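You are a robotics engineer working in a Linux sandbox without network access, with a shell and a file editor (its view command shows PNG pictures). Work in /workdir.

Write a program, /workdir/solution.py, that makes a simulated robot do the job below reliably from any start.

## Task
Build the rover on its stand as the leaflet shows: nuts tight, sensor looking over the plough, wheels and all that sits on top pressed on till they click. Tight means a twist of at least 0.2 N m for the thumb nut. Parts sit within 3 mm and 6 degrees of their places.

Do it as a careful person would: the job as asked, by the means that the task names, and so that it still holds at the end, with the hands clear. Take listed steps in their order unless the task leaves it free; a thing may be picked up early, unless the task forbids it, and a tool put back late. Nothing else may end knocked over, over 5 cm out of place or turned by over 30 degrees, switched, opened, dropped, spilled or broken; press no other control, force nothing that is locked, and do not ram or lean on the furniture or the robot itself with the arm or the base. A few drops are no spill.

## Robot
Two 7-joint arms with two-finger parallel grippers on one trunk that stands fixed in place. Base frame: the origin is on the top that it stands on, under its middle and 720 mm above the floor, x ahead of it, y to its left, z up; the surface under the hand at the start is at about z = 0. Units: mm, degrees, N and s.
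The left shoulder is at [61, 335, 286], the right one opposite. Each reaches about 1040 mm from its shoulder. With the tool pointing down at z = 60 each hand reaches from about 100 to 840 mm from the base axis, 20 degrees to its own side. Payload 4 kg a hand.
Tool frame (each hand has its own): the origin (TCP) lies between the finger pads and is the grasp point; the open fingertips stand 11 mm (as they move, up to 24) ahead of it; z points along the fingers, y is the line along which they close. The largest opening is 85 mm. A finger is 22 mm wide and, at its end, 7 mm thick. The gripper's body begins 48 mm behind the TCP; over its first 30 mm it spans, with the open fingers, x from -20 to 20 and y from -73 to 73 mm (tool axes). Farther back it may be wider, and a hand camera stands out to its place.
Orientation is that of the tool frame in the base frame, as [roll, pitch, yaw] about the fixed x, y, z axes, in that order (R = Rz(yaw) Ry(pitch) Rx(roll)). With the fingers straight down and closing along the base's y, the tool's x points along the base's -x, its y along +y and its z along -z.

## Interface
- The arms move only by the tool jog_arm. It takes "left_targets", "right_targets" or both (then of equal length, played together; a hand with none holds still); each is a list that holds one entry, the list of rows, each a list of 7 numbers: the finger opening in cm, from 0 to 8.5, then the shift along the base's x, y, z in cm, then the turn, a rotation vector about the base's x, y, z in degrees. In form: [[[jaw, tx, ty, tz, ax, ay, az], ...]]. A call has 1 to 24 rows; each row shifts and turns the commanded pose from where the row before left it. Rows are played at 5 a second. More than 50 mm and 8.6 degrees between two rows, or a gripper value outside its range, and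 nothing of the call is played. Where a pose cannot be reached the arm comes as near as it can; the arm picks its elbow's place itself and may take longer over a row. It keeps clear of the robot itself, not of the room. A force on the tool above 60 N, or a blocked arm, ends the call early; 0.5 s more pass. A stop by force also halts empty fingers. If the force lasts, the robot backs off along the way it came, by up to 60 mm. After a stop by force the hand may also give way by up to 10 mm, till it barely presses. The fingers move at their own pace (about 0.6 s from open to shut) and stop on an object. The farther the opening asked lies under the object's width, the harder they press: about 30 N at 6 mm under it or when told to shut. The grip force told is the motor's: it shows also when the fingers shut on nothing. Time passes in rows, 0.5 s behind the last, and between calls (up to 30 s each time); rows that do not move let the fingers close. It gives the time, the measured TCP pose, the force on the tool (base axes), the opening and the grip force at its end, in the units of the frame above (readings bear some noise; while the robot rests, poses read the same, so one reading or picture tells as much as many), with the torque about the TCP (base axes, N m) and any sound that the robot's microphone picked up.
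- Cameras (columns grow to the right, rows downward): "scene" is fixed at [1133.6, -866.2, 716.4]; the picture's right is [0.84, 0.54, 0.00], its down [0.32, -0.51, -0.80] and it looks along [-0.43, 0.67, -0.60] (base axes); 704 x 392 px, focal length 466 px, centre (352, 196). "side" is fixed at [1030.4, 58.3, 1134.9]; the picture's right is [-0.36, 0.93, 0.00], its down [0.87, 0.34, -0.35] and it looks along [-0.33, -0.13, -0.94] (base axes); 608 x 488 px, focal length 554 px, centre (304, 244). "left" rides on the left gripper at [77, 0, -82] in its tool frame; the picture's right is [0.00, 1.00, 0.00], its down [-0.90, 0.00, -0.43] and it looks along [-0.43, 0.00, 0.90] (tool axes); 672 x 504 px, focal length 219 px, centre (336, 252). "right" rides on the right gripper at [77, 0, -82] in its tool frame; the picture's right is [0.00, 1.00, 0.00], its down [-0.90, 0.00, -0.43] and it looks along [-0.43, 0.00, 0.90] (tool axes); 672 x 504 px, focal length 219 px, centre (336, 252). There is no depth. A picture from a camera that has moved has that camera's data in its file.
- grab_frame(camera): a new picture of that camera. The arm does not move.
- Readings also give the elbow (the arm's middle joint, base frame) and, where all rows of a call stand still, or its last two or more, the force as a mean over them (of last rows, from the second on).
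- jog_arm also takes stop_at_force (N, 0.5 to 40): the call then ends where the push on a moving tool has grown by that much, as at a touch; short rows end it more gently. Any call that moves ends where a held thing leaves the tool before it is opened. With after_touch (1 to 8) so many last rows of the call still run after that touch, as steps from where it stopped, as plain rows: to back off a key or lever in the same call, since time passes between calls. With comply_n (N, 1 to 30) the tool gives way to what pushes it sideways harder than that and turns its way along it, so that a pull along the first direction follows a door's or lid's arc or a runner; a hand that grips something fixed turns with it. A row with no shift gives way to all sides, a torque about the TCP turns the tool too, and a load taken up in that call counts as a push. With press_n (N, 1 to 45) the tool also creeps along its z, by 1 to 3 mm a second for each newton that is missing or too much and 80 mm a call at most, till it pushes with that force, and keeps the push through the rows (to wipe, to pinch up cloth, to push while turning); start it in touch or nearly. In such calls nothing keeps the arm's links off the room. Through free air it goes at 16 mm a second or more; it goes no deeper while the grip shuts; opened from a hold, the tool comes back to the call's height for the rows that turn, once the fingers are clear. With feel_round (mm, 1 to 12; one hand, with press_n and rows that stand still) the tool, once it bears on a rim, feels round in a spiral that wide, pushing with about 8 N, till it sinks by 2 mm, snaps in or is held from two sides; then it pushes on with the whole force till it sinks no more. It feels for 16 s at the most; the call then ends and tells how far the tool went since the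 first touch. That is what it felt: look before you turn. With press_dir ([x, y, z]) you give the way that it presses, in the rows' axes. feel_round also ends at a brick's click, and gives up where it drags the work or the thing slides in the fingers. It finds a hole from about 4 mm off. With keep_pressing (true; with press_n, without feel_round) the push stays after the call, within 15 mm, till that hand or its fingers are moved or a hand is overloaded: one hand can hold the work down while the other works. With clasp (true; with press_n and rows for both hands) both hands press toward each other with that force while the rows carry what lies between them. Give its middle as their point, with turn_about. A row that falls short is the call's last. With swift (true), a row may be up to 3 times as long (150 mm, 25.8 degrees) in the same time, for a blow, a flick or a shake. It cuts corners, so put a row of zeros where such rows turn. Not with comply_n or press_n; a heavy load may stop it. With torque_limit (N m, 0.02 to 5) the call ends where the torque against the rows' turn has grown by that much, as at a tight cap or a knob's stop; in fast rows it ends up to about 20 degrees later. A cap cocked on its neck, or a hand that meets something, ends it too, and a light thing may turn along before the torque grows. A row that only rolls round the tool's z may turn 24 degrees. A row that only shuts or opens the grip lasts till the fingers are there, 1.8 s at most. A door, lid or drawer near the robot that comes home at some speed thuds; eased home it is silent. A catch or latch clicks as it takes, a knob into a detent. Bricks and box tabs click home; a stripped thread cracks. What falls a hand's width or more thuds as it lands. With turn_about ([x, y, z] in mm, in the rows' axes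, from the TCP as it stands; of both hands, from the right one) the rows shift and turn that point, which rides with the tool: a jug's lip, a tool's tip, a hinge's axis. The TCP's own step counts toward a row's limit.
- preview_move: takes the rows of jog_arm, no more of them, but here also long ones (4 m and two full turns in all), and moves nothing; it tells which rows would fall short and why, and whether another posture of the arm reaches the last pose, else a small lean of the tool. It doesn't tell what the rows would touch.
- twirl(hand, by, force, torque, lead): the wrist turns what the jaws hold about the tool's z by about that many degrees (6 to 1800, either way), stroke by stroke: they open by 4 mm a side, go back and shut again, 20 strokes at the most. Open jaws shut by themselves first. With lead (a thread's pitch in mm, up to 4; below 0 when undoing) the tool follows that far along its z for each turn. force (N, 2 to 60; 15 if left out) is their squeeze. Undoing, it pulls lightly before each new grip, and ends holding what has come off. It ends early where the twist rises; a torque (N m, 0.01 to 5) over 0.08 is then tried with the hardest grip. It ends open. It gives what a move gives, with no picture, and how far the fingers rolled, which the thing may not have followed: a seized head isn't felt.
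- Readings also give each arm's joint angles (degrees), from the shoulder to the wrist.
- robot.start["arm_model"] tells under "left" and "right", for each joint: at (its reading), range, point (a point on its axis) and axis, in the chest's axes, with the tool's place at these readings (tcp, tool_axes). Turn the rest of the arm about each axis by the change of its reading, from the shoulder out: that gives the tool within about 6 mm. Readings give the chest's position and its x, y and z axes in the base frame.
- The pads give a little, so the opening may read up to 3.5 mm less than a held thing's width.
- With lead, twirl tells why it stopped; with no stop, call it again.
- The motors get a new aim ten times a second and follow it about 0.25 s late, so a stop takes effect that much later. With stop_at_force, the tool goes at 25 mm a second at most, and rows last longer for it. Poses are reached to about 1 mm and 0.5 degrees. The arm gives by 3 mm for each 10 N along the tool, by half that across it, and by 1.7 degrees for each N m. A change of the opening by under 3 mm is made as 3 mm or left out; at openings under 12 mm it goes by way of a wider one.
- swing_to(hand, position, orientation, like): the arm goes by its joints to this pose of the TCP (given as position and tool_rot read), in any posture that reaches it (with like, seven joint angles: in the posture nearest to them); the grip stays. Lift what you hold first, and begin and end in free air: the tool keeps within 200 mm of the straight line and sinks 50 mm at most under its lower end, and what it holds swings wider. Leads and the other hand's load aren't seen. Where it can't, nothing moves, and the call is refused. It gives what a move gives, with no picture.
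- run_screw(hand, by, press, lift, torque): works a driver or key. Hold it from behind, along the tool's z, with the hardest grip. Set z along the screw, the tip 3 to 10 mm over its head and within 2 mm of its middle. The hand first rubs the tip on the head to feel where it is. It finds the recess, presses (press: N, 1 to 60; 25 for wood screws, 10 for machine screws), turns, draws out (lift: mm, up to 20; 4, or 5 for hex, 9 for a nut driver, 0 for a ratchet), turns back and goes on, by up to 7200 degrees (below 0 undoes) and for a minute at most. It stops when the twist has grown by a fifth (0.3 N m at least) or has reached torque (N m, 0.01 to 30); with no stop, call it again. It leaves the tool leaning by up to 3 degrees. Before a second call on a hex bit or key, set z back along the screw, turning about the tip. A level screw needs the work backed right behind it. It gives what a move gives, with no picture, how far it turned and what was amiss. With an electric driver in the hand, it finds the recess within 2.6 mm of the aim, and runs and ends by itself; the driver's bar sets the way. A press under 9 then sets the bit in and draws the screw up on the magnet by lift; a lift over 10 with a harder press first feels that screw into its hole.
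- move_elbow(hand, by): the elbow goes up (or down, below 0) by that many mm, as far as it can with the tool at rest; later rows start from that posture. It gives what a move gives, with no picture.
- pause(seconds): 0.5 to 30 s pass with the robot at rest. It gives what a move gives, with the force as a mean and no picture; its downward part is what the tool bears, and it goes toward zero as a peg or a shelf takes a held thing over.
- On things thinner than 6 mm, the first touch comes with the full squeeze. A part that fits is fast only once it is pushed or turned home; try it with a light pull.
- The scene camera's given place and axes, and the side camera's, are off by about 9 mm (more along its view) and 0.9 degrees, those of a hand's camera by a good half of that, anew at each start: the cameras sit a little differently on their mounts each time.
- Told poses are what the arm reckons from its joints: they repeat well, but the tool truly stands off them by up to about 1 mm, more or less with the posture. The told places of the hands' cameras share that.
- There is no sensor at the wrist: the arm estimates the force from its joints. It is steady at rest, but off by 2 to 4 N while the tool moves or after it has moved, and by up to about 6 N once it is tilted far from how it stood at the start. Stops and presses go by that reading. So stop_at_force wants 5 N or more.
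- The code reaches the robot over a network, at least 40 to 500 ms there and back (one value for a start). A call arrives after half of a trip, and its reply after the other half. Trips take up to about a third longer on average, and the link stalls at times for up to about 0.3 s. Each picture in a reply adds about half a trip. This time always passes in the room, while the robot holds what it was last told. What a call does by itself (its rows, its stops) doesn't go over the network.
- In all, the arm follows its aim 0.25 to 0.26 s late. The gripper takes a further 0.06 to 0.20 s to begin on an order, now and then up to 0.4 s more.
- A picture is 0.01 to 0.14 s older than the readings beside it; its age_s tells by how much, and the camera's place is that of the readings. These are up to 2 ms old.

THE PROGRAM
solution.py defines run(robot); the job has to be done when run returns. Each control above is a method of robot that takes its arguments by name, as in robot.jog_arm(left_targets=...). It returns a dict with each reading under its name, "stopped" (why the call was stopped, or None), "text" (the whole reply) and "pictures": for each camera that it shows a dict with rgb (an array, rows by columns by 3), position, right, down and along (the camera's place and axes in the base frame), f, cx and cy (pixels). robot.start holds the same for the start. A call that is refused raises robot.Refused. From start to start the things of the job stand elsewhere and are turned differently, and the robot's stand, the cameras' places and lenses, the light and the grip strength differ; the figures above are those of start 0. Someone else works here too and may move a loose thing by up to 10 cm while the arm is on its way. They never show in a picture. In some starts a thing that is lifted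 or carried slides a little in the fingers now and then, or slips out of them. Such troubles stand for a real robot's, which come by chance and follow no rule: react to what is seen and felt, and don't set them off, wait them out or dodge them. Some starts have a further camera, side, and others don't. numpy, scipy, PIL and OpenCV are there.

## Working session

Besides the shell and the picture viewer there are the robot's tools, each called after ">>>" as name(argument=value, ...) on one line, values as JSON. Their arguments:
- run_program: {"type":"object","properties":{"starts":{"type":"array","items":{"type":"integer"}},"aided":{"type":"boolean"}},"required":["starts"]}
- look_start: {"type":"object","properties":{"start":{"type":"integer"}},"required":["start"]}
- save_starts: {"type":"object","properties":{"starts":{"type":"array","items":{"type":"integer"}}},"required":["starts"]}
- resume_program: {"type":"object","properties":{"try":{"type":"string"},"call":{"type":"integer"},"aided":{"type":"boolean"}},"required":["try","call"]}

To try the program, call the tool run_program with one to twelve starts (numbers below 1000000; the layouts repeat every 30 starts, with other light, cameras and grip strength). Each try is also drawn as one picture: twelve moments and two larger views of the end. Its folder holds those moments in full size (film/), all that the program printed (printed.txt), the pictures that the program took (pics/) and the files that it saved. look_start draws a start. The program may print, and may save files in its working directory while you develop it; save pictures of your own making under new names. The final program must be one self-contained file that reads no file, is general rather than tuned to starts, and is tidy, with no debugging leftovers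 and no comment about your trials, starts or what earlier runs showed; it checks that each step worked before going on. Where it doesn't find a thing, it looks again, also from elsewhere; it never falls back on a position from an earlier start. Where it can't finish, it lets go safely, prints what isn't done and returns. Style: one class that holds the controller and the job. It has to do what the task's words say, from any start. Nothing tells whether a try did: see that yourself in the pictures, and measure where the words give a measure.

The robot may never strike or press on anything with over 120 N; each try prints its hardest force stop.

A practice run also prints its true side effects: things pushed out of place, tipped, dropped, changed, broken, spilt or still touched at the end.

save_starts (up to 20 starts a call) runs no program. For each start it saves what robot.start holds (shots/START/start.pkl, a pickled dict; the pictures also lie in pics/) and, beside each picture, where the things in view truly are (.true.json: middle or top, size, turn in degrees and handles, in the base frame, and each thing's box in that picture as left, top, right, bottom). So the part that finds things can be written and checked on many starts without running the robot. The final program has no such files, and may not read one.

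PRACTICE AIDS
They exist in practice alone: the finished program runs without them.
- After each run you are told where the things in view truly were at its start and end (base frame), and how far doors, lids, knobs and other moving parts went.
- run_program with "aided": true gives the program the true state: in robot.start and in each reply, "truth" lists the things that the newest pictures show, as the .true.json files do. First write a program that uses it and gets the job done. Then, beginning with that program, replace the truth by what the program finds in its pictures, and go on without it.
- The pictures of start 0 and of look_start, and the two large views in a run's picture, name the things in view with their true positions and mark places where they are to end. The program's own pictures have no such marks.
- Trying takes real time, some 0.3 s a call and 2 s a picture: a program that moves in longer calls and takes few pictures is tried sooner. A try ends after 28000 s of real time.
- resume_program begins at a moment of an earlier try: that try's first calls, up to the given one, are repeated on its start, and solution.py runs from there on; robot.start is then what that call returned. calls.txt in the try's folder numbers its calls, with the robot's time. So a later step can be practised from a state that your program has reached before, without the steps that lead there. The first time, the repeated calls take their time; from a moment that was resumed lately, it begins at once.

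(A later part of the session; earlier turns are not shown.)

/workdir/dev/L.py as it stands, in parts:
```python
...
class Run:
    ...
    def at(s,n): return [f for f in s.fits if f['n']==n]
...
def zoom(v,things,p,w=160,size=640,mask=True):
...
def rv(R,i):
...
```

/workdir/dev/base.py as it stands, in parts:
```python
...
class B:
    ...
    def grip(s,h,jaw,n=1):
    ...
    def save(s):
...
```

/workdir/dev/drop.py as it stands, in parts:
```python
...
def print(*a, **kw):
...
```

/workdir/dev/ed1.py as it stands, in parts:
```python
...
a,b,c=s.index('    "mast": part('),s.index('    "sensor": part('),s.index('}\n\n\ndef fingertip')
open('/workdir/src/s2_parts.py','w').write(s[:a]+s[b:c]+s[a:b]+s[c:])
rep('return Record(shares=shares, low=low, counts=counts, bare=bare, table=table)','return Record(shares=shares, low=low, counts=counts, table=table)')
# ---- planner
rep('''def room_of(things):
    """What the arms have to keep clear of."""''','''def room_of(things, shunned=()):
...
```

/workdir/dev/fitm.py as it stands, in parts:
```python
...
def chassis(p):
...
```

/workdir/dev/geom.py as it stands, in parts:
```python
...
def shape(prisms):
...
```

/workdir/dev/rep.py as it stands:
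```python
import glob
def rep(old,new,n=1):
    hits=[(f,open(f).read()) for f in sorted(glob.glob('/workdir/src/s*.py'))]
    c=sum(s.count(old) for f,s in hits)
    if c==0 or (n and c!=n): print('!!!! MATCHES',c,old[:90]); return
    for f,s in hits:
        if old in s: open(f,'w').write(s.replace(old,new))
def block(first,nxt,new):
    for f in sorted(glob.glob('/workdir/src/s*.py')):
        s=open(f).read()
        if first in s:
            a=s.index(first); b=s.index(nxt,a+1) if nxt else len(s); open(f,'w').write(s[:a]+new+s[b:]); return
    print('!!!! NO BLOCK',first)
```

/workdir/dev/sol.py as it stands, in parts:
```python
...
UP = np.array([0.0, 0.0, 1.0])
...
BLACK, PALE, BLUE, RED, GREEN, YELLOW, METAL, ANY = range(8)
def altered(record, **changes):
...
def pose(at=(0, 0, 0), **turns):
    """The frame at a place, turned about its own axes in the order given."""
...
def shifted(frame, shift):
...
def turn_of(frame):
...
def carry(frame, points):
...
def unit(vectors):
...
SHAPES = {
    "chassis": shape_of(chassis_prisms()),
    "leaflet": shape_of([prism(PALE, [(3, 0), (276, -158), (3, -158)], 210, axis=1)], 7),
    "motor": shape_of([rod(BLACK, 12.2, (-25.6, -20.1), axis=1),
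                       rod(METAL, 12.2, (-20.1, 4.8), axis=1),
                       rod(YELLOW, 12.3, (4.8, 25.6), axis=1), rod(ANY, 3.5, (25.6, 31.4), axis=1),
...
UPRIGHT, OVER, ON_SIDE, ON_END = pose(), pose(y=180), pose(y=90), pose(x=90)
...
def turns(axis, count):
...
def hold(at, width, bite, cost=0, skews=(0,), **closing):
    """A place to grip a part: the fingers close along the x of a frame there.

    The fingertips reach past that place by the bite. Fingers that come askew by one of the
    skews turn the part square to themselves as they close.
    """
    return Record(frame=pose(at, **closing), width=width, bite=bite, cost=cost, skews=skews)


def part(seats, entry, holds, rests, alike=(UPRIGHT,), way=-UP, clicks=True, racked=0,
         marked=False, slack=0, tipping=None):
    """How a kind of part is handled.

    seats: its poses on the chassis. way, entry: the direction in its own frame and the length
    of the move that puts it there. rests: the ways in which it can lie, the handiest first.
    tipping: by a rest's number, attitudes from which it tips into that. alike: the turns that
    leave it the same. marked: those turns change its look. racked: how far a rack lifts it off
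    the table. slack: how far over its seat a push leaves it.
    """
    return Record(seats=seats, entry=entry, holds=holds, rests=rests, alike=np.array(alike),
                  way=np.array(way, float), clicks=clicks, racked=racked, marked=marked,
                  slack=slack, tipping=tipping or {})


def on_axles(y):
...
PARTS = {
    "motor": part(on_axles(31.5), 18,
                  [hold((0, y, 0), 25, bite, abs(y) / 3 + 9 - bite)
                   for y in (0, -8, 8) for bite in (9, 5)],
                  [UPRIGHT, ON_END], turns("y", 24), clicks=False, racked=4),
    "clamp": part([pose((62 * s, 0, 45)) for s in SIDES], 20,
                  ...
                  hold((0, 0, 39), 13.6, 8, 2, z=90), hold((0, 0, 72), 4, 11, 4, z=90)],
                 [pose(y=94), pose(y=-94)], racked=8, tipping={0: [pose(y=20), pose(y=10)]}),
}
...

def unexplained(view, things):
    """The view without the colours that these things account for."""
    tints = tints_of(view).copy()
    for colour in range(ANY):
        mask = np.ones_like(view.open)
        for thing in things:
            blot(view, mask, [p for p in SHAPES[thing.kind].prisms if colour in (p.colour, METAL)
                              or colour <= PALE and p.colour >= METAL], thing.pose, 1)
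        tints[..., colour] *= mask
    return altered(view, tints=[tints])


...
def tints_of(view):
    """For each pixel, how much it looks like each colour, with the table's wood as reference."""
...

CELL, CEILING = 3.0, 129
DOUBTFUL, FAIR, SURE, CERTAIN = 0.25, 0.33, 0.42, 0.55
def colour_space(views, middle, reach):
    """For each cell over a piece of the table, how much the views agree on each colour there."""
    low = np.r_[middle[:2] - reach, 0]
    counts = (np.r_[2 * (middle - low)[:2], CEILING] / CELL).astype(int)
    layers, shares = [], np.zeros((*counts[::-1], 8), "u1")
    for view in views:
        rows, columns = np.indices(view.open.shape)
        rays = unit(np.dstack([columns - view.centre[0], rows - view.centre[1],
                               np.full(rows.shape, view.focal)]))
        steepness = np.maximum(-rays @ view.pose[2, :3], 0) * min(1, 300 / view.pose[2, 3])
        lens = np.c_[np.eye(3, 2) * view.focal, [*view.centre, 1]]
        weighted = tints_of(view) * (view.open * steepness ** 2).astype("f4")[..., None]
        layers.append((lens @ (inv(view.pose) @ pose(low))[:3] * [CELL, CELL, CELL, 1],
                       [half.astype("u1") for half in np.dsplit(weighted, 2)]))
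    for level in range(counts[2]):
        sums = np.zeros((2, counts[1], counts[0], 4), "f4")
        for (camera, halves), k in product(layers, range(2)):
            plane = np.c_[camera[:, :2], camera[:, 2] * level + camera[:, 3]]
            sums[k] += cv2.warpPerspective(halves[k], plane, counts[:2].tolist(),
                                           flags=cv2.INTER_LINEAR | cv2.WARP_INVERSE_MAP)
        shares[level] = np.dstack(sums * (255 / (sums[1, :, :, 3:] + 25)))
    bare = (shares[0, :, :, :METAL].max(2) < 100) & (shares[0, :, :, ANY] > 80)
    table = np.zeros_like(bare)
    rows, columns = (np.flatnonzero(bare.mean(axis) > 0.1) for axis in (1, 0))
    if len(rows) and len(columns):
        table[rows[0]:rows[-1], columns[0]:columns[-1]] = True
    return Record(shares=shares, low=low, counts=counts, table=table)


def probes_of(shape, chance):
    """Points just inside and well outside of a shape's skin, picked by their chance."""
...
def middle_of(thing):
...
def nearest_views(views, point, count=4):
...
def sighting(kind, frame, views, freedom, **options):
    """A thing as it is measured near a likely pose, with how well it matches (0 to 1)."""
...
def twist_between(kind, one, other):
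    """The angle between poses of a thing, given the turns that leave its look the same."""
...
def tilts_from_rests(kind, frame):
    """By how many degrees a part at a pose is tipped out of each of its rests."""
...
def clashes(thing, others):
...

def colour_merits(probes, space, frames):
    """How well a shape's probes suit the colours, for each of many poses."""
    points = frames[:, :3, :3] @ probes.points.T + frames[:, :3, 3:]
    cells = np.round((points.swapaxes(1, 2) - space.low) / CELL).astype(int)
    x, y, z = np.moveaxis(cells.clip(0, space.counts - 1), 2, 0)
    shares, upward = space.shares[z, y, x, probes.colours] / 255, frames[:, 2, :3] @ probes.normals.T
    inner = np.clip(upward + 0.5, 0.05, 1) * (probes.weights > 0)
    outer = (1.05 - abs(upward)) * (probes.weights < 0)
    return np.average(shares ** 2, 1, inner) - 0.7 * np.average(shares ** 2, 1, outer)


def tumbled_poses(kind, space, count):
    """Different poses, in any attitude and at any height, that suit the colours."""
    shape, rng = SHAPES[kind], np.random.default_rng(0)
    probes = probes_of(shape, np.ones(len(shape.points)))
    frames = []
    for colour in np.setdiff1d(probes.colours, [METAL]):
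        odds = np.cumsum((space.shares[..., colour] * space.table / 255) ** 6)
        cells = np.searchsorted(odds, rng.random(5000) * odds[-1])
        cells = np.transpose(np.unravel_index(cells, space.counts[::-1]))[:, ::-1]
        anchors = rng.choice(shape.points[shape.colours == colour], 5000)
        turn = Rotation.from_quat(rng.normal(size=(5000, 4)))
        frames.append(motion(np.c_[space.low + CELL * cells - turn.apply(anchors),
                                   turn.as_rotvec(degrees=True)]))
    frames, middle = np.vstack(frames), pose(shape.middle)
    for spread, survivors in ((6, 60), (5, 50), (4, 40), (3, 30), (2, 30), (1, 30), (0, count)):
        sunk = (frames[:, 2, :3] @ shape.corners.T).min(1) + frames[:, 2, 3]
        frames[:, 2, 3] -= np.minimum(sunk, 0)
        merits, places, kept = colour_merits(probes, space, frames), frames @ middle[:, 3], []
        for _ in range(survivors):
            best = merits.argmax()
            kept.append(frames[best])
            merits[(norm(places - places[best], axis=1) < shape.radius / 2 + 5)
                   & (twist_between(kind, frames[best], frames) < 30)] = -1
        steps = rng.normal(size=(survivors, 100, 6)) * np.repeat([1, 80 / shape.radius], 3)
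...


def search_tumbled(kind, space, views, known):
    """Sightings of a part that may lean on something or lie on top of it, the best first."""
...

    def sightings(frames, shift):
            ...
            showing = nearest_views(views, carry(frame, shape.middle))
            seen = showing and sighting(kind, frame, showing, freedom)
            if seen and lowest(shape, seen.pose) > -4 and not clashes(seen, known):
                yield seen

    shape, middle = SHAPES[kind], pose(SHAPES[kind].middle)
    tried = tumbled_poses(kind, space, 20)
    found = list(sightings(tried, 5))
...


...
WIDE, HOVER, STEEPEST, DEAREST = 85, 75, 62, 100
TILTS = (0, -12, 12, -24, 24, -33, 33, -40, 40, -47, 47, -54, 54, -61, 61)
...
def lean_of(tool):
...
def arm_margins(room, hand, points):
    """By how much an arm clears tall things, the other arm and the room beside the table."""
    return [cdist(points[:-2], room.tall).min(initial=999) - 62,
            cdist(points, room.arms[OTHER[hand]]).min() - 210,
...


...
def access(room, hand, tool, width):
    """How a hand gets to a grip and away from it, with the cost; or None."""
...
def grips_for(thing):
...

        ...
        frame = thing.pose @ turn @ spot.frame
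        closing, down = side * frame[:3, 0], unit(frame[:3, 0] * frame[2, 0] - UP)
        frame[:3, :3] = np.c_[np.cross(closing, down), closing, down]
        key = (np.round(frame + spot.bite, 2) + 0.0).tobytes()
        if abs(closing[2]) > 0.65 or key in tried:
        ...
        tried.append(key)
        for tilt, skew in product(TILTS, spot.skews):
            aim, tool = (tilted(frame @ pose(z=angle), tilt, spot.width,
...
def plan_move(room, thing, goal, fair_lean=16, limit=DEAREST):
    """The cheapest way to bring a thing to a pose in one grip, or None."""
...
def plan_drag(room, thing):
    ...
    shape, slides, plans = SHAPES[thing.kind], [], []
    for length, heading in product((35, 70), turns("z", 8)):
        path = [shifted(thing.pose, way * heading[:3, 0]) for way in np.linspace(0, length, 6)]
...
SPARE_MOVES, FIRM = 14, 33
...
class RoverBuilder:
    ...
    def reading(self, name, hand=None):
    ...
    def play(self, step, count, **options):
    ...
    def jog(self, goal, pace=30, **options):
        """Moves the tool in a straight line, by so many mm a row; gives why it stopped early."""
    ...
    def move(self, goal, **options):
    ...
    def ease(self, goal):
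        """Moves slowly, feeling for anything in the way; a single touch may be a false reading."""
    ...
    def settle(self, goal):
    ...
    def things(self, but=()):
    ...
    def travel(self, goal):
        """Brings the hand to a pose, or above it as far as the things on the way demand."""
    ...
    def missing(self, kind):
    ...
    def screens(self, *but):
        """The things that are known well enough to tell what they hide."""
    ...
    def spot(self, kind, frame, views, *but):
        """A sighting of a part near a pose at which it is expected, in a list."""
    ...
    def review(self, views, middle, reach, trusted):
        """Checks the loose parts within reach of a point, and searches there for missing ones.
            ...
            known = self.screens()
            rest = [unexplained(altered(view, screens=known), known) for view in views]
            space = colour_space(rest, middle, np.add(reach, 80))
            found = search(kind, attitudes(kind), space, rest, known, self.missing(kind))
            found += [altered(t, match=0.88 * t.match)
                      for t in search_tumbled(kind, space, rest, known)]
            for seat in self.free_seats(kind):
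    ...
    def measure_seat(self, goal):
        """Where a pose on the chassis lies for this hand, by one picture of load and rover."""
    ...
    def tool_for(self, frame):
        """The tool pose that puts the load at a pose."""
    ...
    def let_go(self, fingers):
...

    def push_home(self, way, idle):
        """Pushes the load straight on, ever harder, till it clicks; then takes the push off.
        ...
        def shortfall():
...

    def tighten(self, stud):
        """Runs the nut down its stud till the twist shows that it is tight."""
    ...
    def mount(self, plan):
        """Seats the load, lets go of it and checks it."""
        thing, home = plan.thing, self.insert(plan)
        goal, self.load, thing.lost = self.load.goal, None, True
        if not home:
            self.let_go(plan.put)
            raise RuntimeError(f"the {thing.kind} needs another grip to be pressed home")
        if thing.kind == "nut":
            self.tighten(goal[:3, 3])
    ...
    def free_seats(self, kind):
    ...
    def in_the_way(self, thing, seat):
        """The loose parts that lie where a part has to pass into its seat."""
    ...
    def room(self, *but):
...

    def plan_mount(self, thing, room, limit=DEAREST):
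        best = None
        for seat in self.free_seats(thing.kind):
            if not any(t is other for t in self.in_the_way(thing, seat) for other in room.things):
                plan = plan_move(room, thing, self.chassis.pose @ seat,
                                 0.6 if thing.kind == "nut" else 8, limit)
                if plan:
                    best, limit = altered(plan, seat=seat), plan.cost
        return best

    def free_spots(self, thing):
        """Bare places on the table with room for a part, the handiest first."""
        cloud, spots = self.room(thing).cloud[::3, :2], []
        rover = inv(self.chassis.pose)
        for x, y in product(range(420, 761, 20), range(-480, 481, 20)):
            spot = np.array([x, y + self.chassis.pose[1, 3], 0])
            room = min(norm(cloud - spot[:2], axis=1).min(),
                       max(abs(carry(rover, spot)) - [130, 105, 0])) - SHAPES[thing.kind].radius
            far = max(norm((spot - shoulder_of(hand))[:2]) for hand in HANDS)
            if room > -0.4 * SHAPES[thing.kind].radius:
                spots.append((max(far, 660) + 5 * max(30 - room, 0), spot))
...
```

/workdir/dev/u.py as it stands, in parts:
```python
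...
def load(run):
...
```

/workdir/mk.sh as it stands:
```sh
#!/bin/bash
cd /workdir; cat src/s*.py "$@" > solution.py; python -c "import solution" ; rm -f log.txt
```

```bash
cd /workdir; cp -r src tmp/src_run18; cat > dev/ed8.py <<'E'
from rep import *
rep('''         marked=False, slack=0, tipping=None):''','''         marked=False, slack=0, tipping=None, nudges=(0,), swivels=()):''')
rep('''    the table. slack: how far over its seat a push leaves it.
''','''    the table. slack: how far over its seat a push leaves it. nudges: shifts along its y to try
    where it catches. swivels: other headings in which it can stand loosely in its seat.
''')
rep('''slack=slack, tipping=tipping or {})''','''slack=slack, tipping=tipping or {}, nudges=nudges, swivels=list(swivels))''')
rep('on_axles(31.5)','on_axles(32.2)')
rep('''turns("y", 24), clicks=False, racked=4),''','''turns("y", 24), clicks=False, racked=4,
                  nudges=(0, 1.3, -1.3, 2.6, -2.6, 0.5)),''')
rep('''racked=8, tipping={0: [pose(y=20), pose(y=10)]}),''','''racked=8, swivels=turns("z", 12)[1:]),''')
rep('''        closing, down = side * frame[:3, 0], unit(frame[:3, 0] * frame[2, 0] - UP)
''','''        closing, down = side * frame[:3, 0], unit(frame[:3, 0] * frame[2, 0] - UP)
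        skews = spot.skews if abs(frame[2, 1]) < 0.2 else (0,)
''')
rep('product(TILTS, spot.skews)','product(TILTS, skews)')
rep('''    skews turn the part square to themselves as they close.''','''    skews turn a part that lies lengthwise square to themselves as they close.''')
rep('room.tall).min(initial=999) - 62','room.tall).min(initial=999) - 66')
rep('product((35, 70), turns("z", 8))','product((35, 70, 130), turns("z", 8))')
block('    def push_home(','    def tighten(','''    def shortfall(self, way):
        """How much farther the load has to go along the way into its seat."""
        gap = (self.load.goal - self.tool() @ self.load.frame)[:3, 3]
        return gap @ way - PARTS[self.load.thing.kind].slack

    def feed_in(self, way):
        """Moves the load into its seat till it touches; gives the force read in free air."""
        traits = PARTS[self.load.thing.kind]
        for nudge in traits.nudges:
            aim = self.load.goal @ pose((0, nudge, 0))
            self.settle(self.tool_for(shifted(aim, -(traits.entry + 5) * way)))
            idle = self.reading("force")
            self.jog(self.tool_for(shifted(aim, 2 * way)), pace=1.5, stop_at_force=6)
            if self.shortfall(way) < 5:
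                break
        return idle

    def push_home(self, way, idle):
        """Pushes the load straight on, ever harder, till it clicks; then takes the push off.

        The arm bends aside under a push, so each step also undoes the drift and the side force.
        A load that doesn't click under a firm push is rocked a little.
        """
        start, sent = self.tool(), np.zeros(6)
        for _ in range(16):
            tool, force = self.tool(), self.reading("force") - idle
            if self.clicked or -force @ way > FIRM or self.shortfall(way) < -5:
                break
            aside = (start - tool)[:3, 3] + 0.15 * force
            step = np.r_[(aside + (2.5 - aside @ way) * way) / 10, turn_of(start @ inv(tool))]
            self.play(step, 1)
            sent += step
        forward = self.chassis.pose[:3, 0]
        for axis in (forward, np.cross(forward, way)):
            for angle, count in () if self.clicked else ((1, 2), (-1, 4), (1, 2)):
                self.play(np.r_[0, 0, 0, angle * axis], count)
        self.play((np.r_[(self.tool() - start)[:3, 3] / 10, 0, 0, 0] - sent) / 5, 5)

    def line_up(self, plan, way):
        """Brings the load before its seat and measures both there."""
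        tool = self.tool_for(self.measure_seat(plan.goal))
        slid = norm(turn_of(self.load.frame @ plan.grip.frame)) > 5
        if slid and not access(self.room(plan.thing), self.hand, tool, plan.grip.width):
            raise RuntimeError(f"the {plan.thing.kind} has slid in the fingers")
        entry = shifted(tool, -(PARTS[plan.thing.kind].entry + 5) * way)
        self.move(shifted(entry, max(0, min(40, self.tool()[2, 3] - entry[2, 3])) * UP))
        self.ease(entry)
        self.measure_seat(plan.goal)

    def insert(self, plan):
        """Brings the load into its seat and presses it home; gives whether it is home.

        If not, it has at least gone in so far that it stays there.
        """
        traits, self.clicked = PARTS[plan.thing.kind], False
        way = (self.chassis.pose @ plan.seat)[:3, :3] @ traits.way
        ahead = -(traits.entry + 5) * way
        self.travel(self.tool_for(shifted(plan.goal, ahead + 40 * UP)))
        for attempt in range(3):
            self.line_up(plan, way)
            idle = self.feed_in(way)
            enough = 0.4 * traits.entry if plan.interim else 3 if traits.clicks else 1.5
            if not self.clicked and (attempt or self.shortfall(way) > enough):
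                self.play(np.zeros(6), 6, press_n=12, press_dir=way.tolist(), feel_round=3)
            entered = self.shortfall(way) < 0.7 * traits.entry
            if traits.clicks and entered and not self.clicked and not plan.interim:
                self.push_home(way, idle)
            if traits.clicks and self.clicked:
                return not plan.interim
            error = norm((self.measure_seat(plan.goal) - self.load.thing.pose)[:3, 3])
            if not traits.clicks and error < 3 + traits.slack:
                return True
            stays = traits.clicks and way[2] < -0.9 and error < 0.7 * traits.entry
            if stays and (attempt or plan.interim):
                return self.clicked and not plan.interim
            self.jog(shifted(self.tool(), -2 * way), pace=1)
            if traits.clicks and self.clicked:
                return not plan.interim
            self.move(shifted(self.tool(), ahead), pace=8)
        raise RuntimeError(f"the {plan.thing.kind} doesn't go into its seat")

''')
rep('''        goal, self.load, thing.lost = self.load.goal, None, True
        if not home:
            self.let_go(plan.put)
            raise RuntimeError(f"the {thing.kind} needs another grip to be pressed home")
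''','''        goal, thing.pose = self.load.goal, self.tool() @ self.load.frame
        self.load, thing.lost = None, True
        if not home:
            self.let_go(plan.put)
            thing.lost = False
            raise RuntimeError(f"the {thing.kind} needs another grip to be pressed home")
''')
block('    def plan_mount(','    def free_spots(','''    def plan_mount(self, thing, room, limit=DEAREST):
        """The cheapest move into a free seat, or None.

        A part that swivels may first be stood there askew or by a leaning hand, as an interim.
        """
        best, swivels = None, PARTS[thing.kind].swivels
        for seat in self.free_seats(thing.kind):
            if any(t is other for t in self.in_the_way(thing, seat) for other in room.things):
                continue
            for turn in [UPRIGHT] + swivels:
                extra = 0 if turn is UPRIGHT else 12
                plan = plan_move(room, thing, self.chassis.pose @ seat @ turn,
                                 0.6 if thing.kind == "nut" else 8, limit - extra)
                if plan:
                    leaning, limit = lean_of(plan.goal @ plan.grip.frame) > 20, plan.cost + extra
                    best = altered(plan, seat=seat, cost=limit,
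                                   interim=bool(swivels and (extra or leaning)))
        return best

''')
E
cd dev; python ed8.py; cat t11.py t16.py | cut -c1-240
```

```text
from L import *
from multiprocessing import Pool
def simulate(b,o=''):
    t0=time.time()
    for kind in PARTS:
        if b.free_seats(kind): o+=' | '+kind[:3]
        for n in range(8):
            if not b.free_seats(kind): break
            try: p=b.next_move(kind)
            except RuntimeError as e:
                t=[t for t in b.loose if t.kind==kind]
                if not t: o+=' MISSING'; break
                for u in t: u.lost=False
                t=t[0]; o+=f' NONE{t.pose[:2,3].round()}'; s=b.free_seats(kind)[0]; p=Record(thing=t,seat=s,goal=b.chassis.pose@s)
            else:
                if not p.grip.width: p.seat=None; o+=' DRAG'
                elif p.grip.across>p.grip.width: o+=f' SKEW{norm(turn_of(inv(p.grip.aim)@p.grip.frame)):.0f}'
                o+=f" {'' if p.seat is not None else 'RELAY-'+p.thing.kind[:3]+'-'}{p.hand[0]}{p.cost:.0f}"+(f"/{lean_of(p.goal@p.grip.aim):.0f}" if lean_of(p.goal@p.grip.aim)>2 else '')
            if p.seat is None: p.thing.pose=p.goal
            else: b.loose=[t for t in b.loose if t is not p.thing]; b.built.append(altered(p.thing,pose=p.goal,seat=p.seat))
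    print(o,f'{time.time()-t0:.0f}s',flush=True)
def one(i): simulate(stock(i),f'{i}:')
if __name__=='__main__':
    Pool(2).map(one,[int(a) for a in sys.argv[1:]] or range(12),1)
from L import *
from multiprocessing import Pool
def staged(i,kind):
    b=stock(i); built=[]
    for k in PARTS:
        ts=[t for t in b.loose if t.kind==k]
        for t,s in list(zip(ts,PARTS[k].seats))[(1 if k==kind else 0):]:
            b.loose=[u for u in b.loose if u is not t]; built.append(altered(t,pose=b.chassis.pose@s,seat=s))
        if k==kind: break
    b.built=built; return b,ts[0]
def chain(b,kind):
    o=''
    for n in range(6):
        try: p=b.next_move(kind)
        except RuntimeError: return o+' NONE'
        t=p.thing; l=f"{p.hand[0]}{p.cost:.0f}:{lean_of(t.pose@p.grip.aim):.0f}/{lean_of(p.goal@p.grip.aim):.0f}"
        if not p.grip.width: o+=' DRAG'; t.pose=p.goal; continue
        if p.seat is not None: return o+' S'+l
        tl=tilts_from_rests(t.kind,p.goal); t.pose=p.goal
        if min(tl)>3:
            up=p.goal[2,:3]; ups=(PARTS[t.kind].rests[0]@PARTS[t.kind].alike)[:,2,:3]; u=p.goal[:3,:3]@ups[(ups@up).argmax()]
            t.pose=resting(SHAPES[t.kind],turned(p.goal,angle_between(u,UP)*unit(np.cross(u,UP))))
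        o+=f" {'' if t.kind==kind else t.kind[:3]}{'T' if min(tl)>3 else 'R'+str(np.argmin(tl))}{l}"
    return o+' LOOP'
def one(a):
    kind,r,seed=a; rng=np.random.default_rng(seed*1000+r*37+len(kind)); i=rng.integers(12); b,t=staged(i,kind); sh=SHAPES[kind]; room=b.room(t); t0=time.time()
    while True:
        f=resting(sh,pose((rng.uniform(420,820),b.chassis.pose[1,3]+rng.uniform(-420,420),0),z=rng.uniform(0,360))@PARTS[kind].rests[r])
        if gap_to(sh,carry(inv(f),room.cloud))>3: break
    t.pose=f; o=chain(b,kind)
    return f"{kind[:3]}{r} L{i} {f[:2,3].round().astype(int)}{o} {time.time()-t0:.0f}s"
if __name__=='__main__':
    ks=sys.argv[2:] or PARTS
    for o in Pool(2).imap(one,[(k,r,int(sys.argv[1])) for k in ks for r in range(len(PARTS[k].rests))]): print(o,flush=True)
```

```bash
cd /workdir; cat > dev/ed9.py <<'E'
from rep import *
rep('''    def feed_in(self, way):
        """Moves the load into its seat till it touches; gives the force read in free air."""''','''    def feed_in(self, way, beyond):
        """Moves the load so far beyond its seat, or till it touches; gives the idle force."""''')
rep('shifted(aim, 2 * way)), pace=1.5','shifted(aim, beyond * way)), pace=1.5')
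rep('((1, 2), (-1, 4), (1, 2))','((0.8, 2), (-0.8, 4), (0.8, 2))')
block('    def insert(','    def tighten(','''    def insert(self, plan):
        """Brings the load into its seat and presses it home; gives whether it is home.

        If not, it has at least gone in so far that it stays there. A part that swivels is only
        stood there when it is askew or the hand leans.
        """
        traits, self.clicked = PARTS[plan.thing.kind], False
        way = (self.chassis.pose @ plan.seat)[:3, :3] @ traits.way
        ahead = -(traits.entry + 5) * way
        self.travel(self.tool_for(shifted(plan.goal, ahead + 40 * UP)))
        for attempt in range(3):
            self.line_up(plan, way)
            loosely = traits.swivels and (plan.askew or lean_of(self.tool()) > 20)
            beyond, enough = (-6, 8) if loosely else (2, 3 if traits.clicks else 1.5)
            idle = self.feed_in(way, beyond)
            if not self.clicked and (attempt or self.shortfall(way) > enough):
                self.play(np.zeros(6), 6, press_n=12, press_dir=way.tolist(), feel_round=3)
            entered = self.shortfall(way) < 0.7 * traits.entry
            if traits.clicks and entered and not self.clicked and not loosely:
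                self.push_home(way, idle)
            if traits.clicks and self.clicked:
                return True
            error = norm((self.measure_seat(plan.goal) - self.load.thing.pose)[:3, 3])
            if not traits.clicks and error < 3 + traits.slack:
                return True
            stays = traits.clicks and way[2] < -0.9 and error < 0.7 * traits.entry
            if stays and (attempt or loosely):
                return self.clicked
            self.jog(shifted(self.tool(), -2 * way), pace=1)
            if traits.clicks and self.clicked:
                return True
            self.move(shifted(self.tool(), ahead), pace=8)
        raise RuntimeError(f"the {plan.thing.kind} doesn't go into its seat")

''')
rep('''        thing, home = plan.thing, self.insert(plan)
''','''        thing, home = plan.thing, self.insert(plan) and not plan.askew
''')
rep('''        A part that swivels may first be stood there askew or by a leaning hand, as an interim.
''','''        A part that swivels may first be stood there askew.
''')
rep('''                    leaning, limit = lean_of(plan.goal @ plan.grip.frame) > 20, plan.cost + extra
                    best = altered(plan, seat=seat, cost=limit,
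                                   interim=bool(swivels and (extra or leaning)))
''','''                    limit = plan.cost + extra
                    best = altered(plan, seat=seat, cost=limit, askew=extra > 0)
''')
E
cd dev; python ed9.py; for s in 1 2 3 4; do timeout 280 python t16.py $s mast; done
```

```text
mas0 L8 [ 472 -454] R0r39:0/0 Sl35:61/33 10s
mas1 L10 [775   3] R1l58:33/33 Sr47:61/33 10s
mas0 L8 [ 640 -526] R0r39:0/0 Sl35:61/33 10s
mas1 L6 [665  23] R1l45:12/12 Sr41:61/33 13s
mas0 L3 [ 817 -228] R0r54:12/12 Sr47:61/33 14s
mas1 L11 [657 179] R1l53:0/0 Sl48:61/33 13s
mas0 L9 [788 -55] R0l62:33/33 Sr47:61/33 15s
mas1 L4 [531  17] Sr48:61/33 1s
```

```bash
cd /workdir/dev; cat > t20.py <<'E'
from L import *
ims=[]
for name,i in (('018_start19',2),('018_start22',0)):
    R=Run(name); b,views,r=rv(R,i); known=b.screens()
    tr=[t for v in views for t in v.truth if t['name'].endswith('nut') and t['centre'][2]>30 and t['centre'][2]<62][0]; c=np.array(tr['centre']); print(tr, r['middle'],len(views))
    rest=[unexplained(altered(v,screens=known),known) for v in views]
    for v,u in zip(views,rest):
        a=zoom(v,[],c,100,300,False); w=altered(v,image=np.dstack([tints_of(v)[...,BLACK],tints_of(u)[...,BLACK],tints_of(u)[...,BLACK]]).astype('f4')); ims+=[np.vstack([a,zoom(w,[],c,100,300,False)])]
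Image.fromarray(np.vstack([np.hstack(ims[:4]),np.hstack(ims[4:8])])).save('/workdir/tmp/a.jpg',quality=88)
E
python t20.py
```

```text
{'name': 'thumb nut', 'centre': [690.0, -121.0, 54.0], 'size': [27.0, 27.0, 15.0], 'yaw': 108.0, 'tilt': 95, 'foot_top_z': [36.0, 72.0]} [ 663.64 -153.77    0.  ] 4
{'name': 'thumb nut', 'centre': [606.0, -187.0, 52.0], 'size': [27.0, 27.0, 15.0], 'yaw': 128.0, 'tilt': 58, 'foot_top_z': [32.0, 72.0]} [ 585.31 -166.05    0.  ] 4
```

View /workdir/tmp/a.jpg

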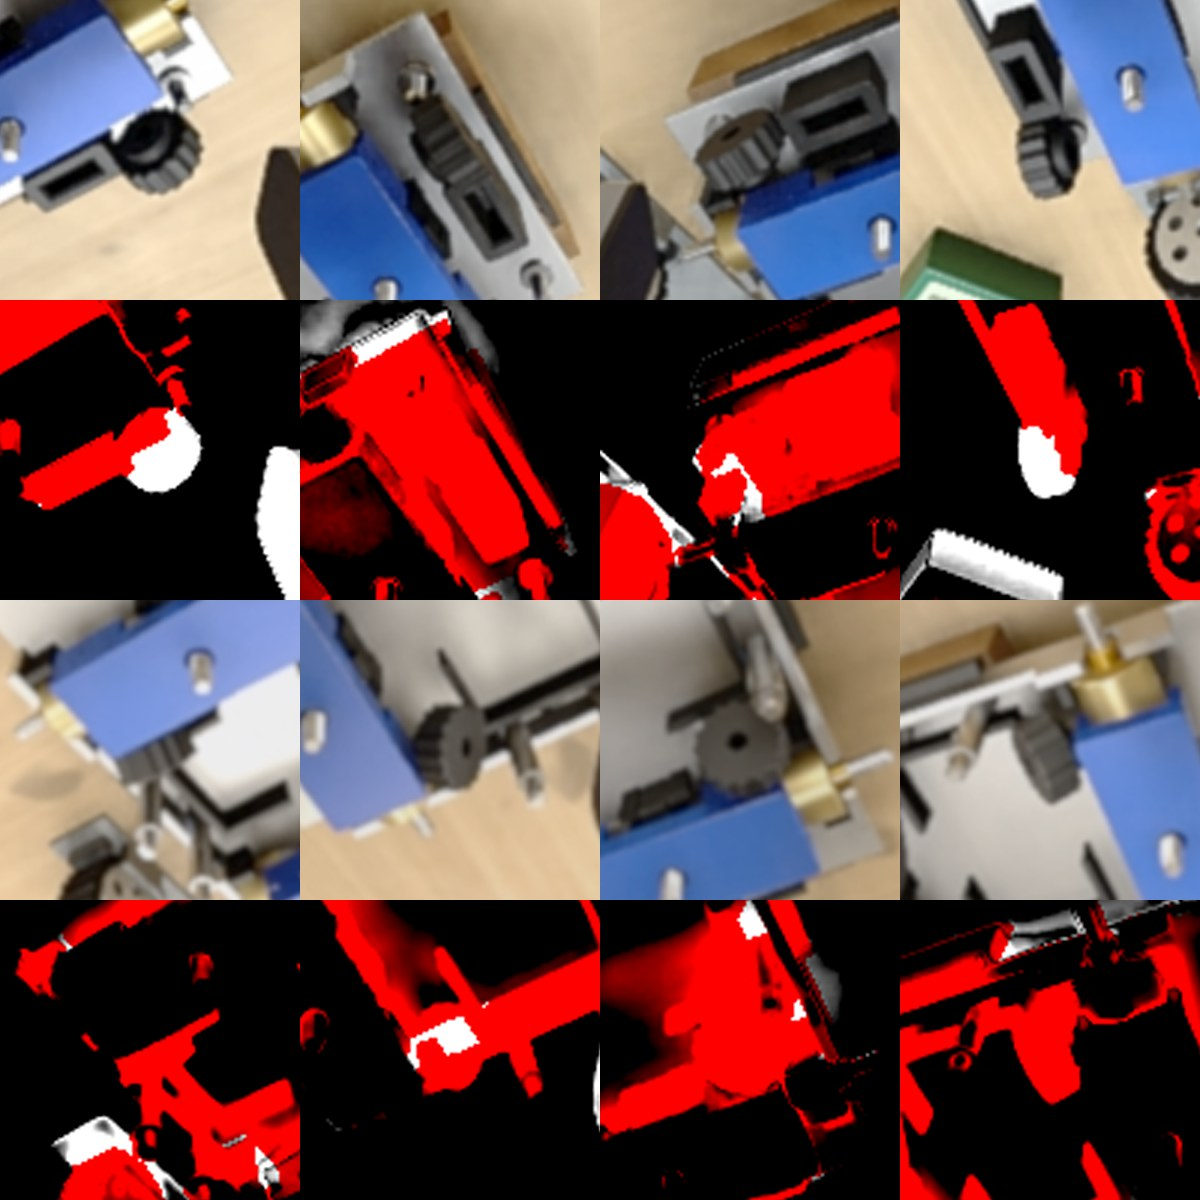

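```bash
cd /workdir/dev; cat > ed10.py <<'E'
from rep import *
rep('''def unexplained(view, things):
    """The view without the colours that these things account for."""''','''def unexplained(view, things, kept):
    """The view with only a share kept of the colours that these things account for."""''')
rep('''        tints[..., colour] *= mask
''','''        tints[..., colour] = tints[..., colour] * np.maximum(mask, kept)
''')
block('def tumbled_poses(','    shape, rng =','''def relief_of(space, things):
    """The least and the greatest height of the things around each cell of the table."""
    heights = np.zeros(space.table.shape, "f4")
    for thing in things:
        points = carry(thing.pose, SHAPES[thing.kind].points)
        x, y, _ = cells_of(space, points)
        np.maximum.at(heights, (y, x), points[:, 2])
    highest = cv2.dilate(heights, np.ones((3, 3)))
    return cv2.erode(highest, np.ones((5, 5))), highest


def tumbled_poses(kind, space, relief, count):
    """Different poses, in any attitude but borne by something, that suit the colours."""
''')
block('def colour_merits(','    inner = np','''def cells_of(space, points):
    cells = np.round((points - space.low) / CELL).astype(int)
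    return np.moveaxis(cells.clip(0, space.counts - 1), -1, 0)


def carry_by_each(frames, points):
    return points @ frames[:, :3, :3].swapaxes(1, 2) + frames[:, None, :3, 3]


def colour_merits(probes, space, frames):
    """How well a shape's probes suit the colours, for each of many poses."""
    x, y, z = cells_of(space, carry_by_each(frames, probes.points))
    shares = space.shares[z, y, x, probes.colours] / 255
    upward = frames[:, 2, :3] @ probes.normals.T
''')
rep('''        sunk = (frames[:, 2, :3] @ shape.corners.T).min(1) + frames[:, 2, 3]
        frames[:, 2, 3] -= np.minimum(sunk, 0)
''','''        points = carry_by_each(frames, np.vstack([probes.points[:130], shape.corners[::2]]))
        x, y, _ = cells_of(space, points)
        sunk, afloat = ((points[..., 2] - heights[y, x]).min(1) for heights in relief)
        frames[:, 2, 3] -= np.minimum(sunk, 0) + np.maximum(afloat - 3, 0)
''')
rep('''def search_tumbled(kind, space, views, known):''','''def search_tumbled(kind, space, relief, views, known):''')
rep('tumbled_poses(kind, space, 20)','tumbled_poses(kind, space, relief, 20)')
rep('''            rest = [unexplained(altered(view, screens=known), known) for view in views]
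            space = colour_space(rest, middle, np.add(reach, 80))
''','''            rest = [unexplained(altered(view, screens=known), known, 0.55 if trusted else 0)
                    for view in views]
            space = colour_space(rest, middle, np.add(reach, 80))
            relief = relief_of(space, self.things())
''')
rep('search_tumbled(kind, space, rest, known)','search_tumbled(kind, space, relief, rest, known)')
E
python ed10.py; cat > t21.py <<'E'
from L import *
from multiprocessing import Pool
def one(name):
    R=Run(name); out=[]
    for i,r in enumerate(R.reviews):
        if not r['trusted'] or ONLY and (name[-2:],i) not in ONLY: continue
        b,views,r=rv(R,i); kinds=[k for k in PARTS if b.missing(k)]; old=list(b.loose); t0=time.time()
        b.review(views,r['middle'],r['reach'],r['trusted']); o=f'{name[-2:]}/{i} {time.time()-t0:.0f}s'; bad=False
        T=list({(t['name'],tuple(t['centre'])):t for v in views for t in v.truth or []}.values())
        for k in kinds:
            def d(L):
                s=''
                for t in L:
                    if t.kind!=k: continue
                    e=[norm(np.array(x['centre'])-middle_of(t)) for x in T if x['name'].endswith(k)]; tl=tilts_from_rests(k,t.pose)
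                    s+=f"{t.match:.2f}{'?' if t.lost else ''}r{np.argmin(tl)}+{min(tl):.0f}"+(f"e{min(e):.0f}" if e else str(middle_of(t).round().astype(int)).replace(' ',','))+' '
                return s
            A=[t for t in r['after'] if t.kind==k]; B=[t for t in b.loose if t.kind==k and all(t is not u for u in old)]
            same=len(A)==len(B) and all(norm(middle_of(x)-middle_of(y))<4 and twist_between(k,x.pose,y.pose)<10 and x.lost==y.lost for x,y in zip(A,B))
            if not same and not all(t.lost for t in A+B) or ONLY: bad=True; o+=f' {k}: {d(A)}-> {d(B)}'
        if bad: print(o,flush=True)
ONLY=[(a.split('/')[0],int(a.split('/')[1])) for a in sys.argv[1:]]
if __name__=='__main__': Pool(2).map(one,[f'018_start{i}' for i in range(16,23)]+['017_start13'],1)
E
python t21.py 19/2 22/0
```

```text
19/2 6s nut: 0.49?r2+44e223 -> 0.40r2+13e2 
22/0 17s nut: ->  sensor: 0.68r0+57[815,,66,,17] -> 0.58r0+58[811,,66,,18] 
```

```bash
cd /workdir/dev; cat > t22.py <<'E'
from L import *
for name,i,c in (('018_start19',2,(690,-121,54)),('018_start22',0,(606,-187,52))):
    R=Run(name); b,views,r=rv(R,i); known=b.screens(); sh=SHAPES['nut']; c=np.array(c,float)
    for keep in (0.55,0.8,1):
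        rest=[unexplained(altered(v,screens=known),known,keep) for v in views]
        space=colour_space(rest,r['middle'],(230,230)); rel=relief_of(space,b.things())
        if keep==.55:
            S=[sighting('nut',pose(c,z=a,y=t)@pose(-sh.middle),rest,(3,3,3,20,20,20)) for a in range(0,360,30) for t in (60,90,120)]
            best=max(S,key=lambda s:s.edges); print(name,'true',best.edges,best.match,middle_of(best),best.pose[:3,2],clashes(best,known))
        pr=probes_of(sh,np.ones(len(sh.points))); F=np.array(tumbled_poses('nut',space,rel,20))
        print(keep,colour_merits(pr,space,best.pose[None]),sighting('nut',best.pose,rest,(3,3,3,20,20,20)).match,colour_merits(pr,space,F)[::3],np.array([norm(carry(f,sh.middle)-c) for f in F]).round())
        print([(round(t.match,2),round(norm(middle_of(t)-c))) for t in search_tumbled('nut',space,rel,rest,known)][::3][:8])
E
python t22.py | sed 's/np.float64//g'
```

```text
018_start19 true 0.49468855525537986 0.46249932626178186 [ 689.44 -119.25   53.73] [ 0.99  0.07 -0.09] False
0.55 [0.32] 0.4596175325907958 [0.4  0.39 0.38 0.37 0.37 0.36 0.36] [214.   4.   6. 217.   5. 221. 220. 216.   3. 243. 246.   4. 223. 222.   3.   6. 214. 206. 244.   5.]
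[((0.45), 2), ((0.45), 2), ((0.38), 5), ((0.38), 5), ((0.38), 5), ((0.35), 5), ((0.25), 7), ((0.24), 6)]
0.8 [0.49] 0.49263035452846865 [0.55 0.52 0.51 0.51 0.5  0.49 0.48] [3. 5. 5. 1. 6. 4. 3. 2. 7. 2. 6. 4. 3. 5. 3. 3. 3. 4. 8. 2.]
[((0.5), 2), ((0.5), 2), ((0.49), 2), ((0.49), 2), ((0.48), 2), ((0.48), 2), ((0.41), 5), ((0.33), 3)]
1 [0.65] 0.49263035452846865 [0.71 0.68 0.67 0.65 0.64 0.64 0.63] [1. 3. 5. 4. 5. 4. 3. 4. 3. 4. 1. 6. 6. 4. 4. 3. 2. 3. 3. 3.]
[((0.5), 2), ((0.49), 2), ((0.49), 2), ((0.49), 2), ((0.49), 2), ((0.41), 5), ((0.34), 3), ((0.32), 3)]
018_start22 true 0.4461891454406115 0.36832819807227907 [ 605.95 -185.22   51.47] [ 0.82 -0.07  0.57] False
0.55 [0.2] 0.3554272808013733 [0.42 0.38 0.36 0.36 0.35 0.35 0.34] [216. 212. 215. 214. 234. 214. 215. 215. 260. 234. 163. 217. 216. 262. 240. 215. 229. 215. 231. 265.]
[((0.19), 222), ((0.17), 219), ((0.16), 221), ((0.16), 214), ((0.15), 218), ((0.15), 220), ((0.14), 218), ((0.13), 216)]
0.8 [0.39] 0.4306902400015167 [0.43 0.41 0.4  0.4  0.39 0.39 0.38] [  4.   2.   3. 200.   3. 215.   6.   2.   4.  58. 212.   3.   2.   9.   3.  54. 199. 199.   2.   5.]
[((0.46), 2), ((0.45), 2), ((0.44), 2), ((0.44), 2), ((0.43), 2), ((0.43), 2), ((0.43), 2), ((0.31), 3)]
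1 [0.59] 0.4306902400015167 [0.68 0.63 0.61 0.6  0.6  0.58 0.57] [  4.   2. 200.   5.   4.   3. 199.   4.   6.   4.   5.   6. 196.   3.   5.   4.   2.   3. 197. 191.]
[((0.45), 2), ((0.43), 2), ((0.43), 2), ((0.43), 2), ((0.43), 2), ((0.42), 2), ((0.39), 2), ((0.29), 3)]
```

```bash
cd /workdir/dev; sed -i 's/known, 0.55 if trusted else 0)/known, 0.85 if trusted else 0)/' ../src/s6_job.py; timeout 570 python t21.py
```

```text
17/19 18s mast: -> 0.51r0+94[,544,-134,,,97] 
19/2 5s nut: 0.49?r2+44e223 -> 0.43r2+8e2 
19/3 2s nut: 0.58r1+16e321 -> 0.51?r1+15e341 
19/14 21s nut: 0.56r2+45e249 -> 0.52?r2+14e77 
22/0 15s nut: -> 0.40r1+19e2  sensor: 0.68r0+57[815,,66,,17] -> 0.56r0+59[811,,65,,19] 
22/3 2s nut: 0.56r1+19e303 -> 0.59r1+19e295 
22/5 2s nut: 0.47r1+18e411 -> 0.48r2+37e418 
22/6 2s nut: 0.57r1+27e434 -> 0.60r1+26e412 
```

```bash
cd /workdir/dev; cat > t23.py <<'E'
from L import *
ims=[]
for s,i in ((19,3),(19,14),(22,3),(22,5),(22,6),(17,19)):
    R=Run(f'018_start{s}'); b,views,r=rv(R,i); old=list(b.loose); b.review(views,r['middle'],r['reach'],r['trusted'])
    for t in b.loose:
        if all(t is not u for u in old) and t.kind in('nut','mast'):
            print(s,i,len(views),middle_of(t),t.match,t.edges,b.chassis.pose[:2,3]); ims.append(np.vstack([zoom(v,[(t.kind,t.pose)],middle_of(t),160,200,False) for v in (nearest_views(views,middle_of(t))*2)[:2]]))
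Image.fromarray(np.hstack(ims)).save('/workdir/tmp/a.jpg',quality=88)
E
python t23.py
```

```text
19 3 2 [884.23 157.1   19.89] 0.5074494727295528 0.5766471281017644 [ 590.24 -148.19]
19 14 4 [ 578.9  -103.33  105.64] 0.5194557166227679 0.5902905870713272 [ 590.24 -148.19]
22 3 2 [222.96   1.88  14.05] 0.593102737258584 0.7393724509101093 [ 640.91 -148.6 ]
22 5 1 [219.39  57.77  18.67] 0.4795045861467165 0.5448915751667233 [ 640.91 -148.6 ]
22 6 2 [218.88  43.28  13.19] 0.5958237038969023 0.6770723907919345 [ 640.91 -148.6 ]
17 19 4 [ 543.67 -134.39   96.51] 0.5114890825256999 0.5114890825256999 [ 641.82 -149.76]
```

View /workdir/tmp/a.jpg

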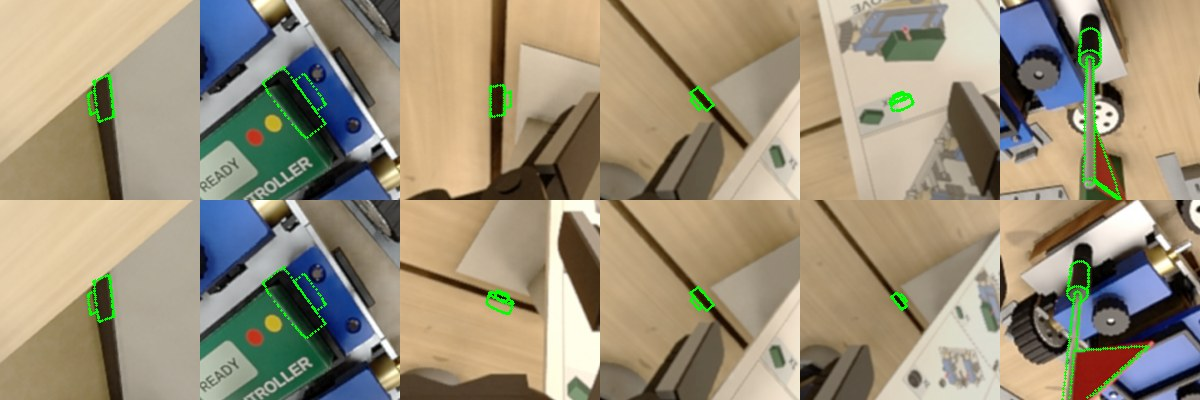

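```bash
cd /workdir/dev; cat > ed11.py <<'E'
from rep import *
rep('''        table[rows[0]:rows[-1], columns[0]:columns[-1]] = True
''','''        table[rows[0]:rows[-1], columns[0]:columns[-1]] = True
    table &= low[0] + CELL * np.arange(counts[0]) > NEAREST
''')
rep('CELL, CEILING = 3.0, 129','CELL, CEILING, NEAREST = 3.0, 129, 290')
rep('''            seen = showing and sighting(kind, frame, showing, freedom)
''','''            seen = len(showing) > 1 and sighting(kind, frame, showing, freedom)
''')
E
python ed11.py; cd ..; ./mk.sh dev/wrap.py; cd dev; timeout 560 python t11.py | cut -c1-330
```

```text
1: | mot l4 r7 r12 r13/12 | cla r4 r4 | nut r0 r1 | whe l6 r6 r8 r9 | bat SKEW30 r37/24 | dec r3 | con SKEW15 l21/24 | plo r13/12 | sen RELAY-sen-l28/33 r18/17 | mas r1 20s
0: | mot r2 r3 l4 r17/12 | cla r4 r6 | nut r0 r1 | whe r6 r6 r8 r10 | bat r7 | dec r3 | con r18/24 | plo RELAY-plo-l41/34 r29/24 | sen RELAY-sen-l17/45 r6/9 | mas l2 30s
2: | mot r2 r3 l4 r16/12 | cla r4 r7 | nut r0 RELAY-nut-r8/24 r2 | whe r5 r6 l6 RELAY-sen-r35/57 r10 | bat r17/12 | dec r3 | con l13/24 | plo r24/24 | sen r14/10 | mas l2 23s
3: | mot l3 r7 r8 r10 | cla r4 l18/24 | nut r0 r1 | whe r6 l6 r7 RELAY-bat-r12/12 r6 | bat r9/12 | dec r4 | con r19/24 | plo r11/12 | sen r2 | mas l3 23s
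4: | mot l3 l3 r8 RELAY-mot-r11/12 l3 | cla l3 l4 | nut l2 RELAY-nut-r1 l1 | whe l5 r5 l6 l7 | bat l12/12 | dec l3 | con l10/12 | plo l12 | sen RELAY-sen-l14/40 l6/9 | mas l3 26s
5: | mot r2 r3 l4 r23/24 | cla r4 RELAY-cla-l6/12 r4 | nut r0 r0 | whe l6 r8 r9 r19 | bat r11/12 | dec r4 | con l14/24 | plo r31/22 | sen RELAY-sen-l38/45 r22/24 | mas l2 21s
6: | mot r5 r8 l10/12 r24 | cla r4 r23/24 | nut r1 RELAY-nut-l1 r1 | whe r5 r6 r9 RELAY-con-l4 r15/19 | bat r8 | dec r3 | con r4/12 | plo r13/12 | sen r3/12 | mas r1 26s
7: | mot l3 r3 r6 l10/12 | cla r4 r10/12 | nut r1 RELAY-nut-r8/24 r1 | whe r5 r5 r6 RELAY-plo-r33/34 l6 | bat r7 | dec r4 | con l6/12 | plo r20/12 | sen l14/24 | mas l1 26s
8: | mot r3 r3 l3 r6 | cla r4 l13/12 | nut r0 RELAY-nut-r4/12 r0 | whe l6 r6 r6 r11 | bat r9 | dec r15 | con l7/12 | plo r14/12 | sen RELAY-sen-l10/45 r6/9 | mas l1 18s
10: | mot r3 r3 l4 r20 | cla r4 SKEW42 r54/40 | nut r0 r1 | whe r6 l6 r6 r10 | bat SKEW30 r33/24 | dec r4 | con l17/24 | plo r27/12 | sen RELAY-sen-l23/33 r14/10 | mas l2 25s
9: | mot l4 r7 r12 r13/12 | cla r4 SKEW15 l36/33 | nut r0 r2 | whe r6 r6 r6 DRAG RELAY-sen-r1 RELAY-sen-r30/33 r8 | bat r7 | dec r4 | con l22/24 | plo r38/24 | sen r18/17 | mas l3 58s
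11: | mot r2 r2 l4 r22/12 | cla RELAY-cla-l21/33 r4 DRAG RELAY-cla-r8/24 r8/12 | nut r1 RELAY-nut-l12/33 r1 | whe l6 r6 r6 r9 | bat r17/24 | dec r7/12 | con l15/24 | plo r38/24 | sen RELAY-sen-l27/45 r16/10 | mas l2 36s
```

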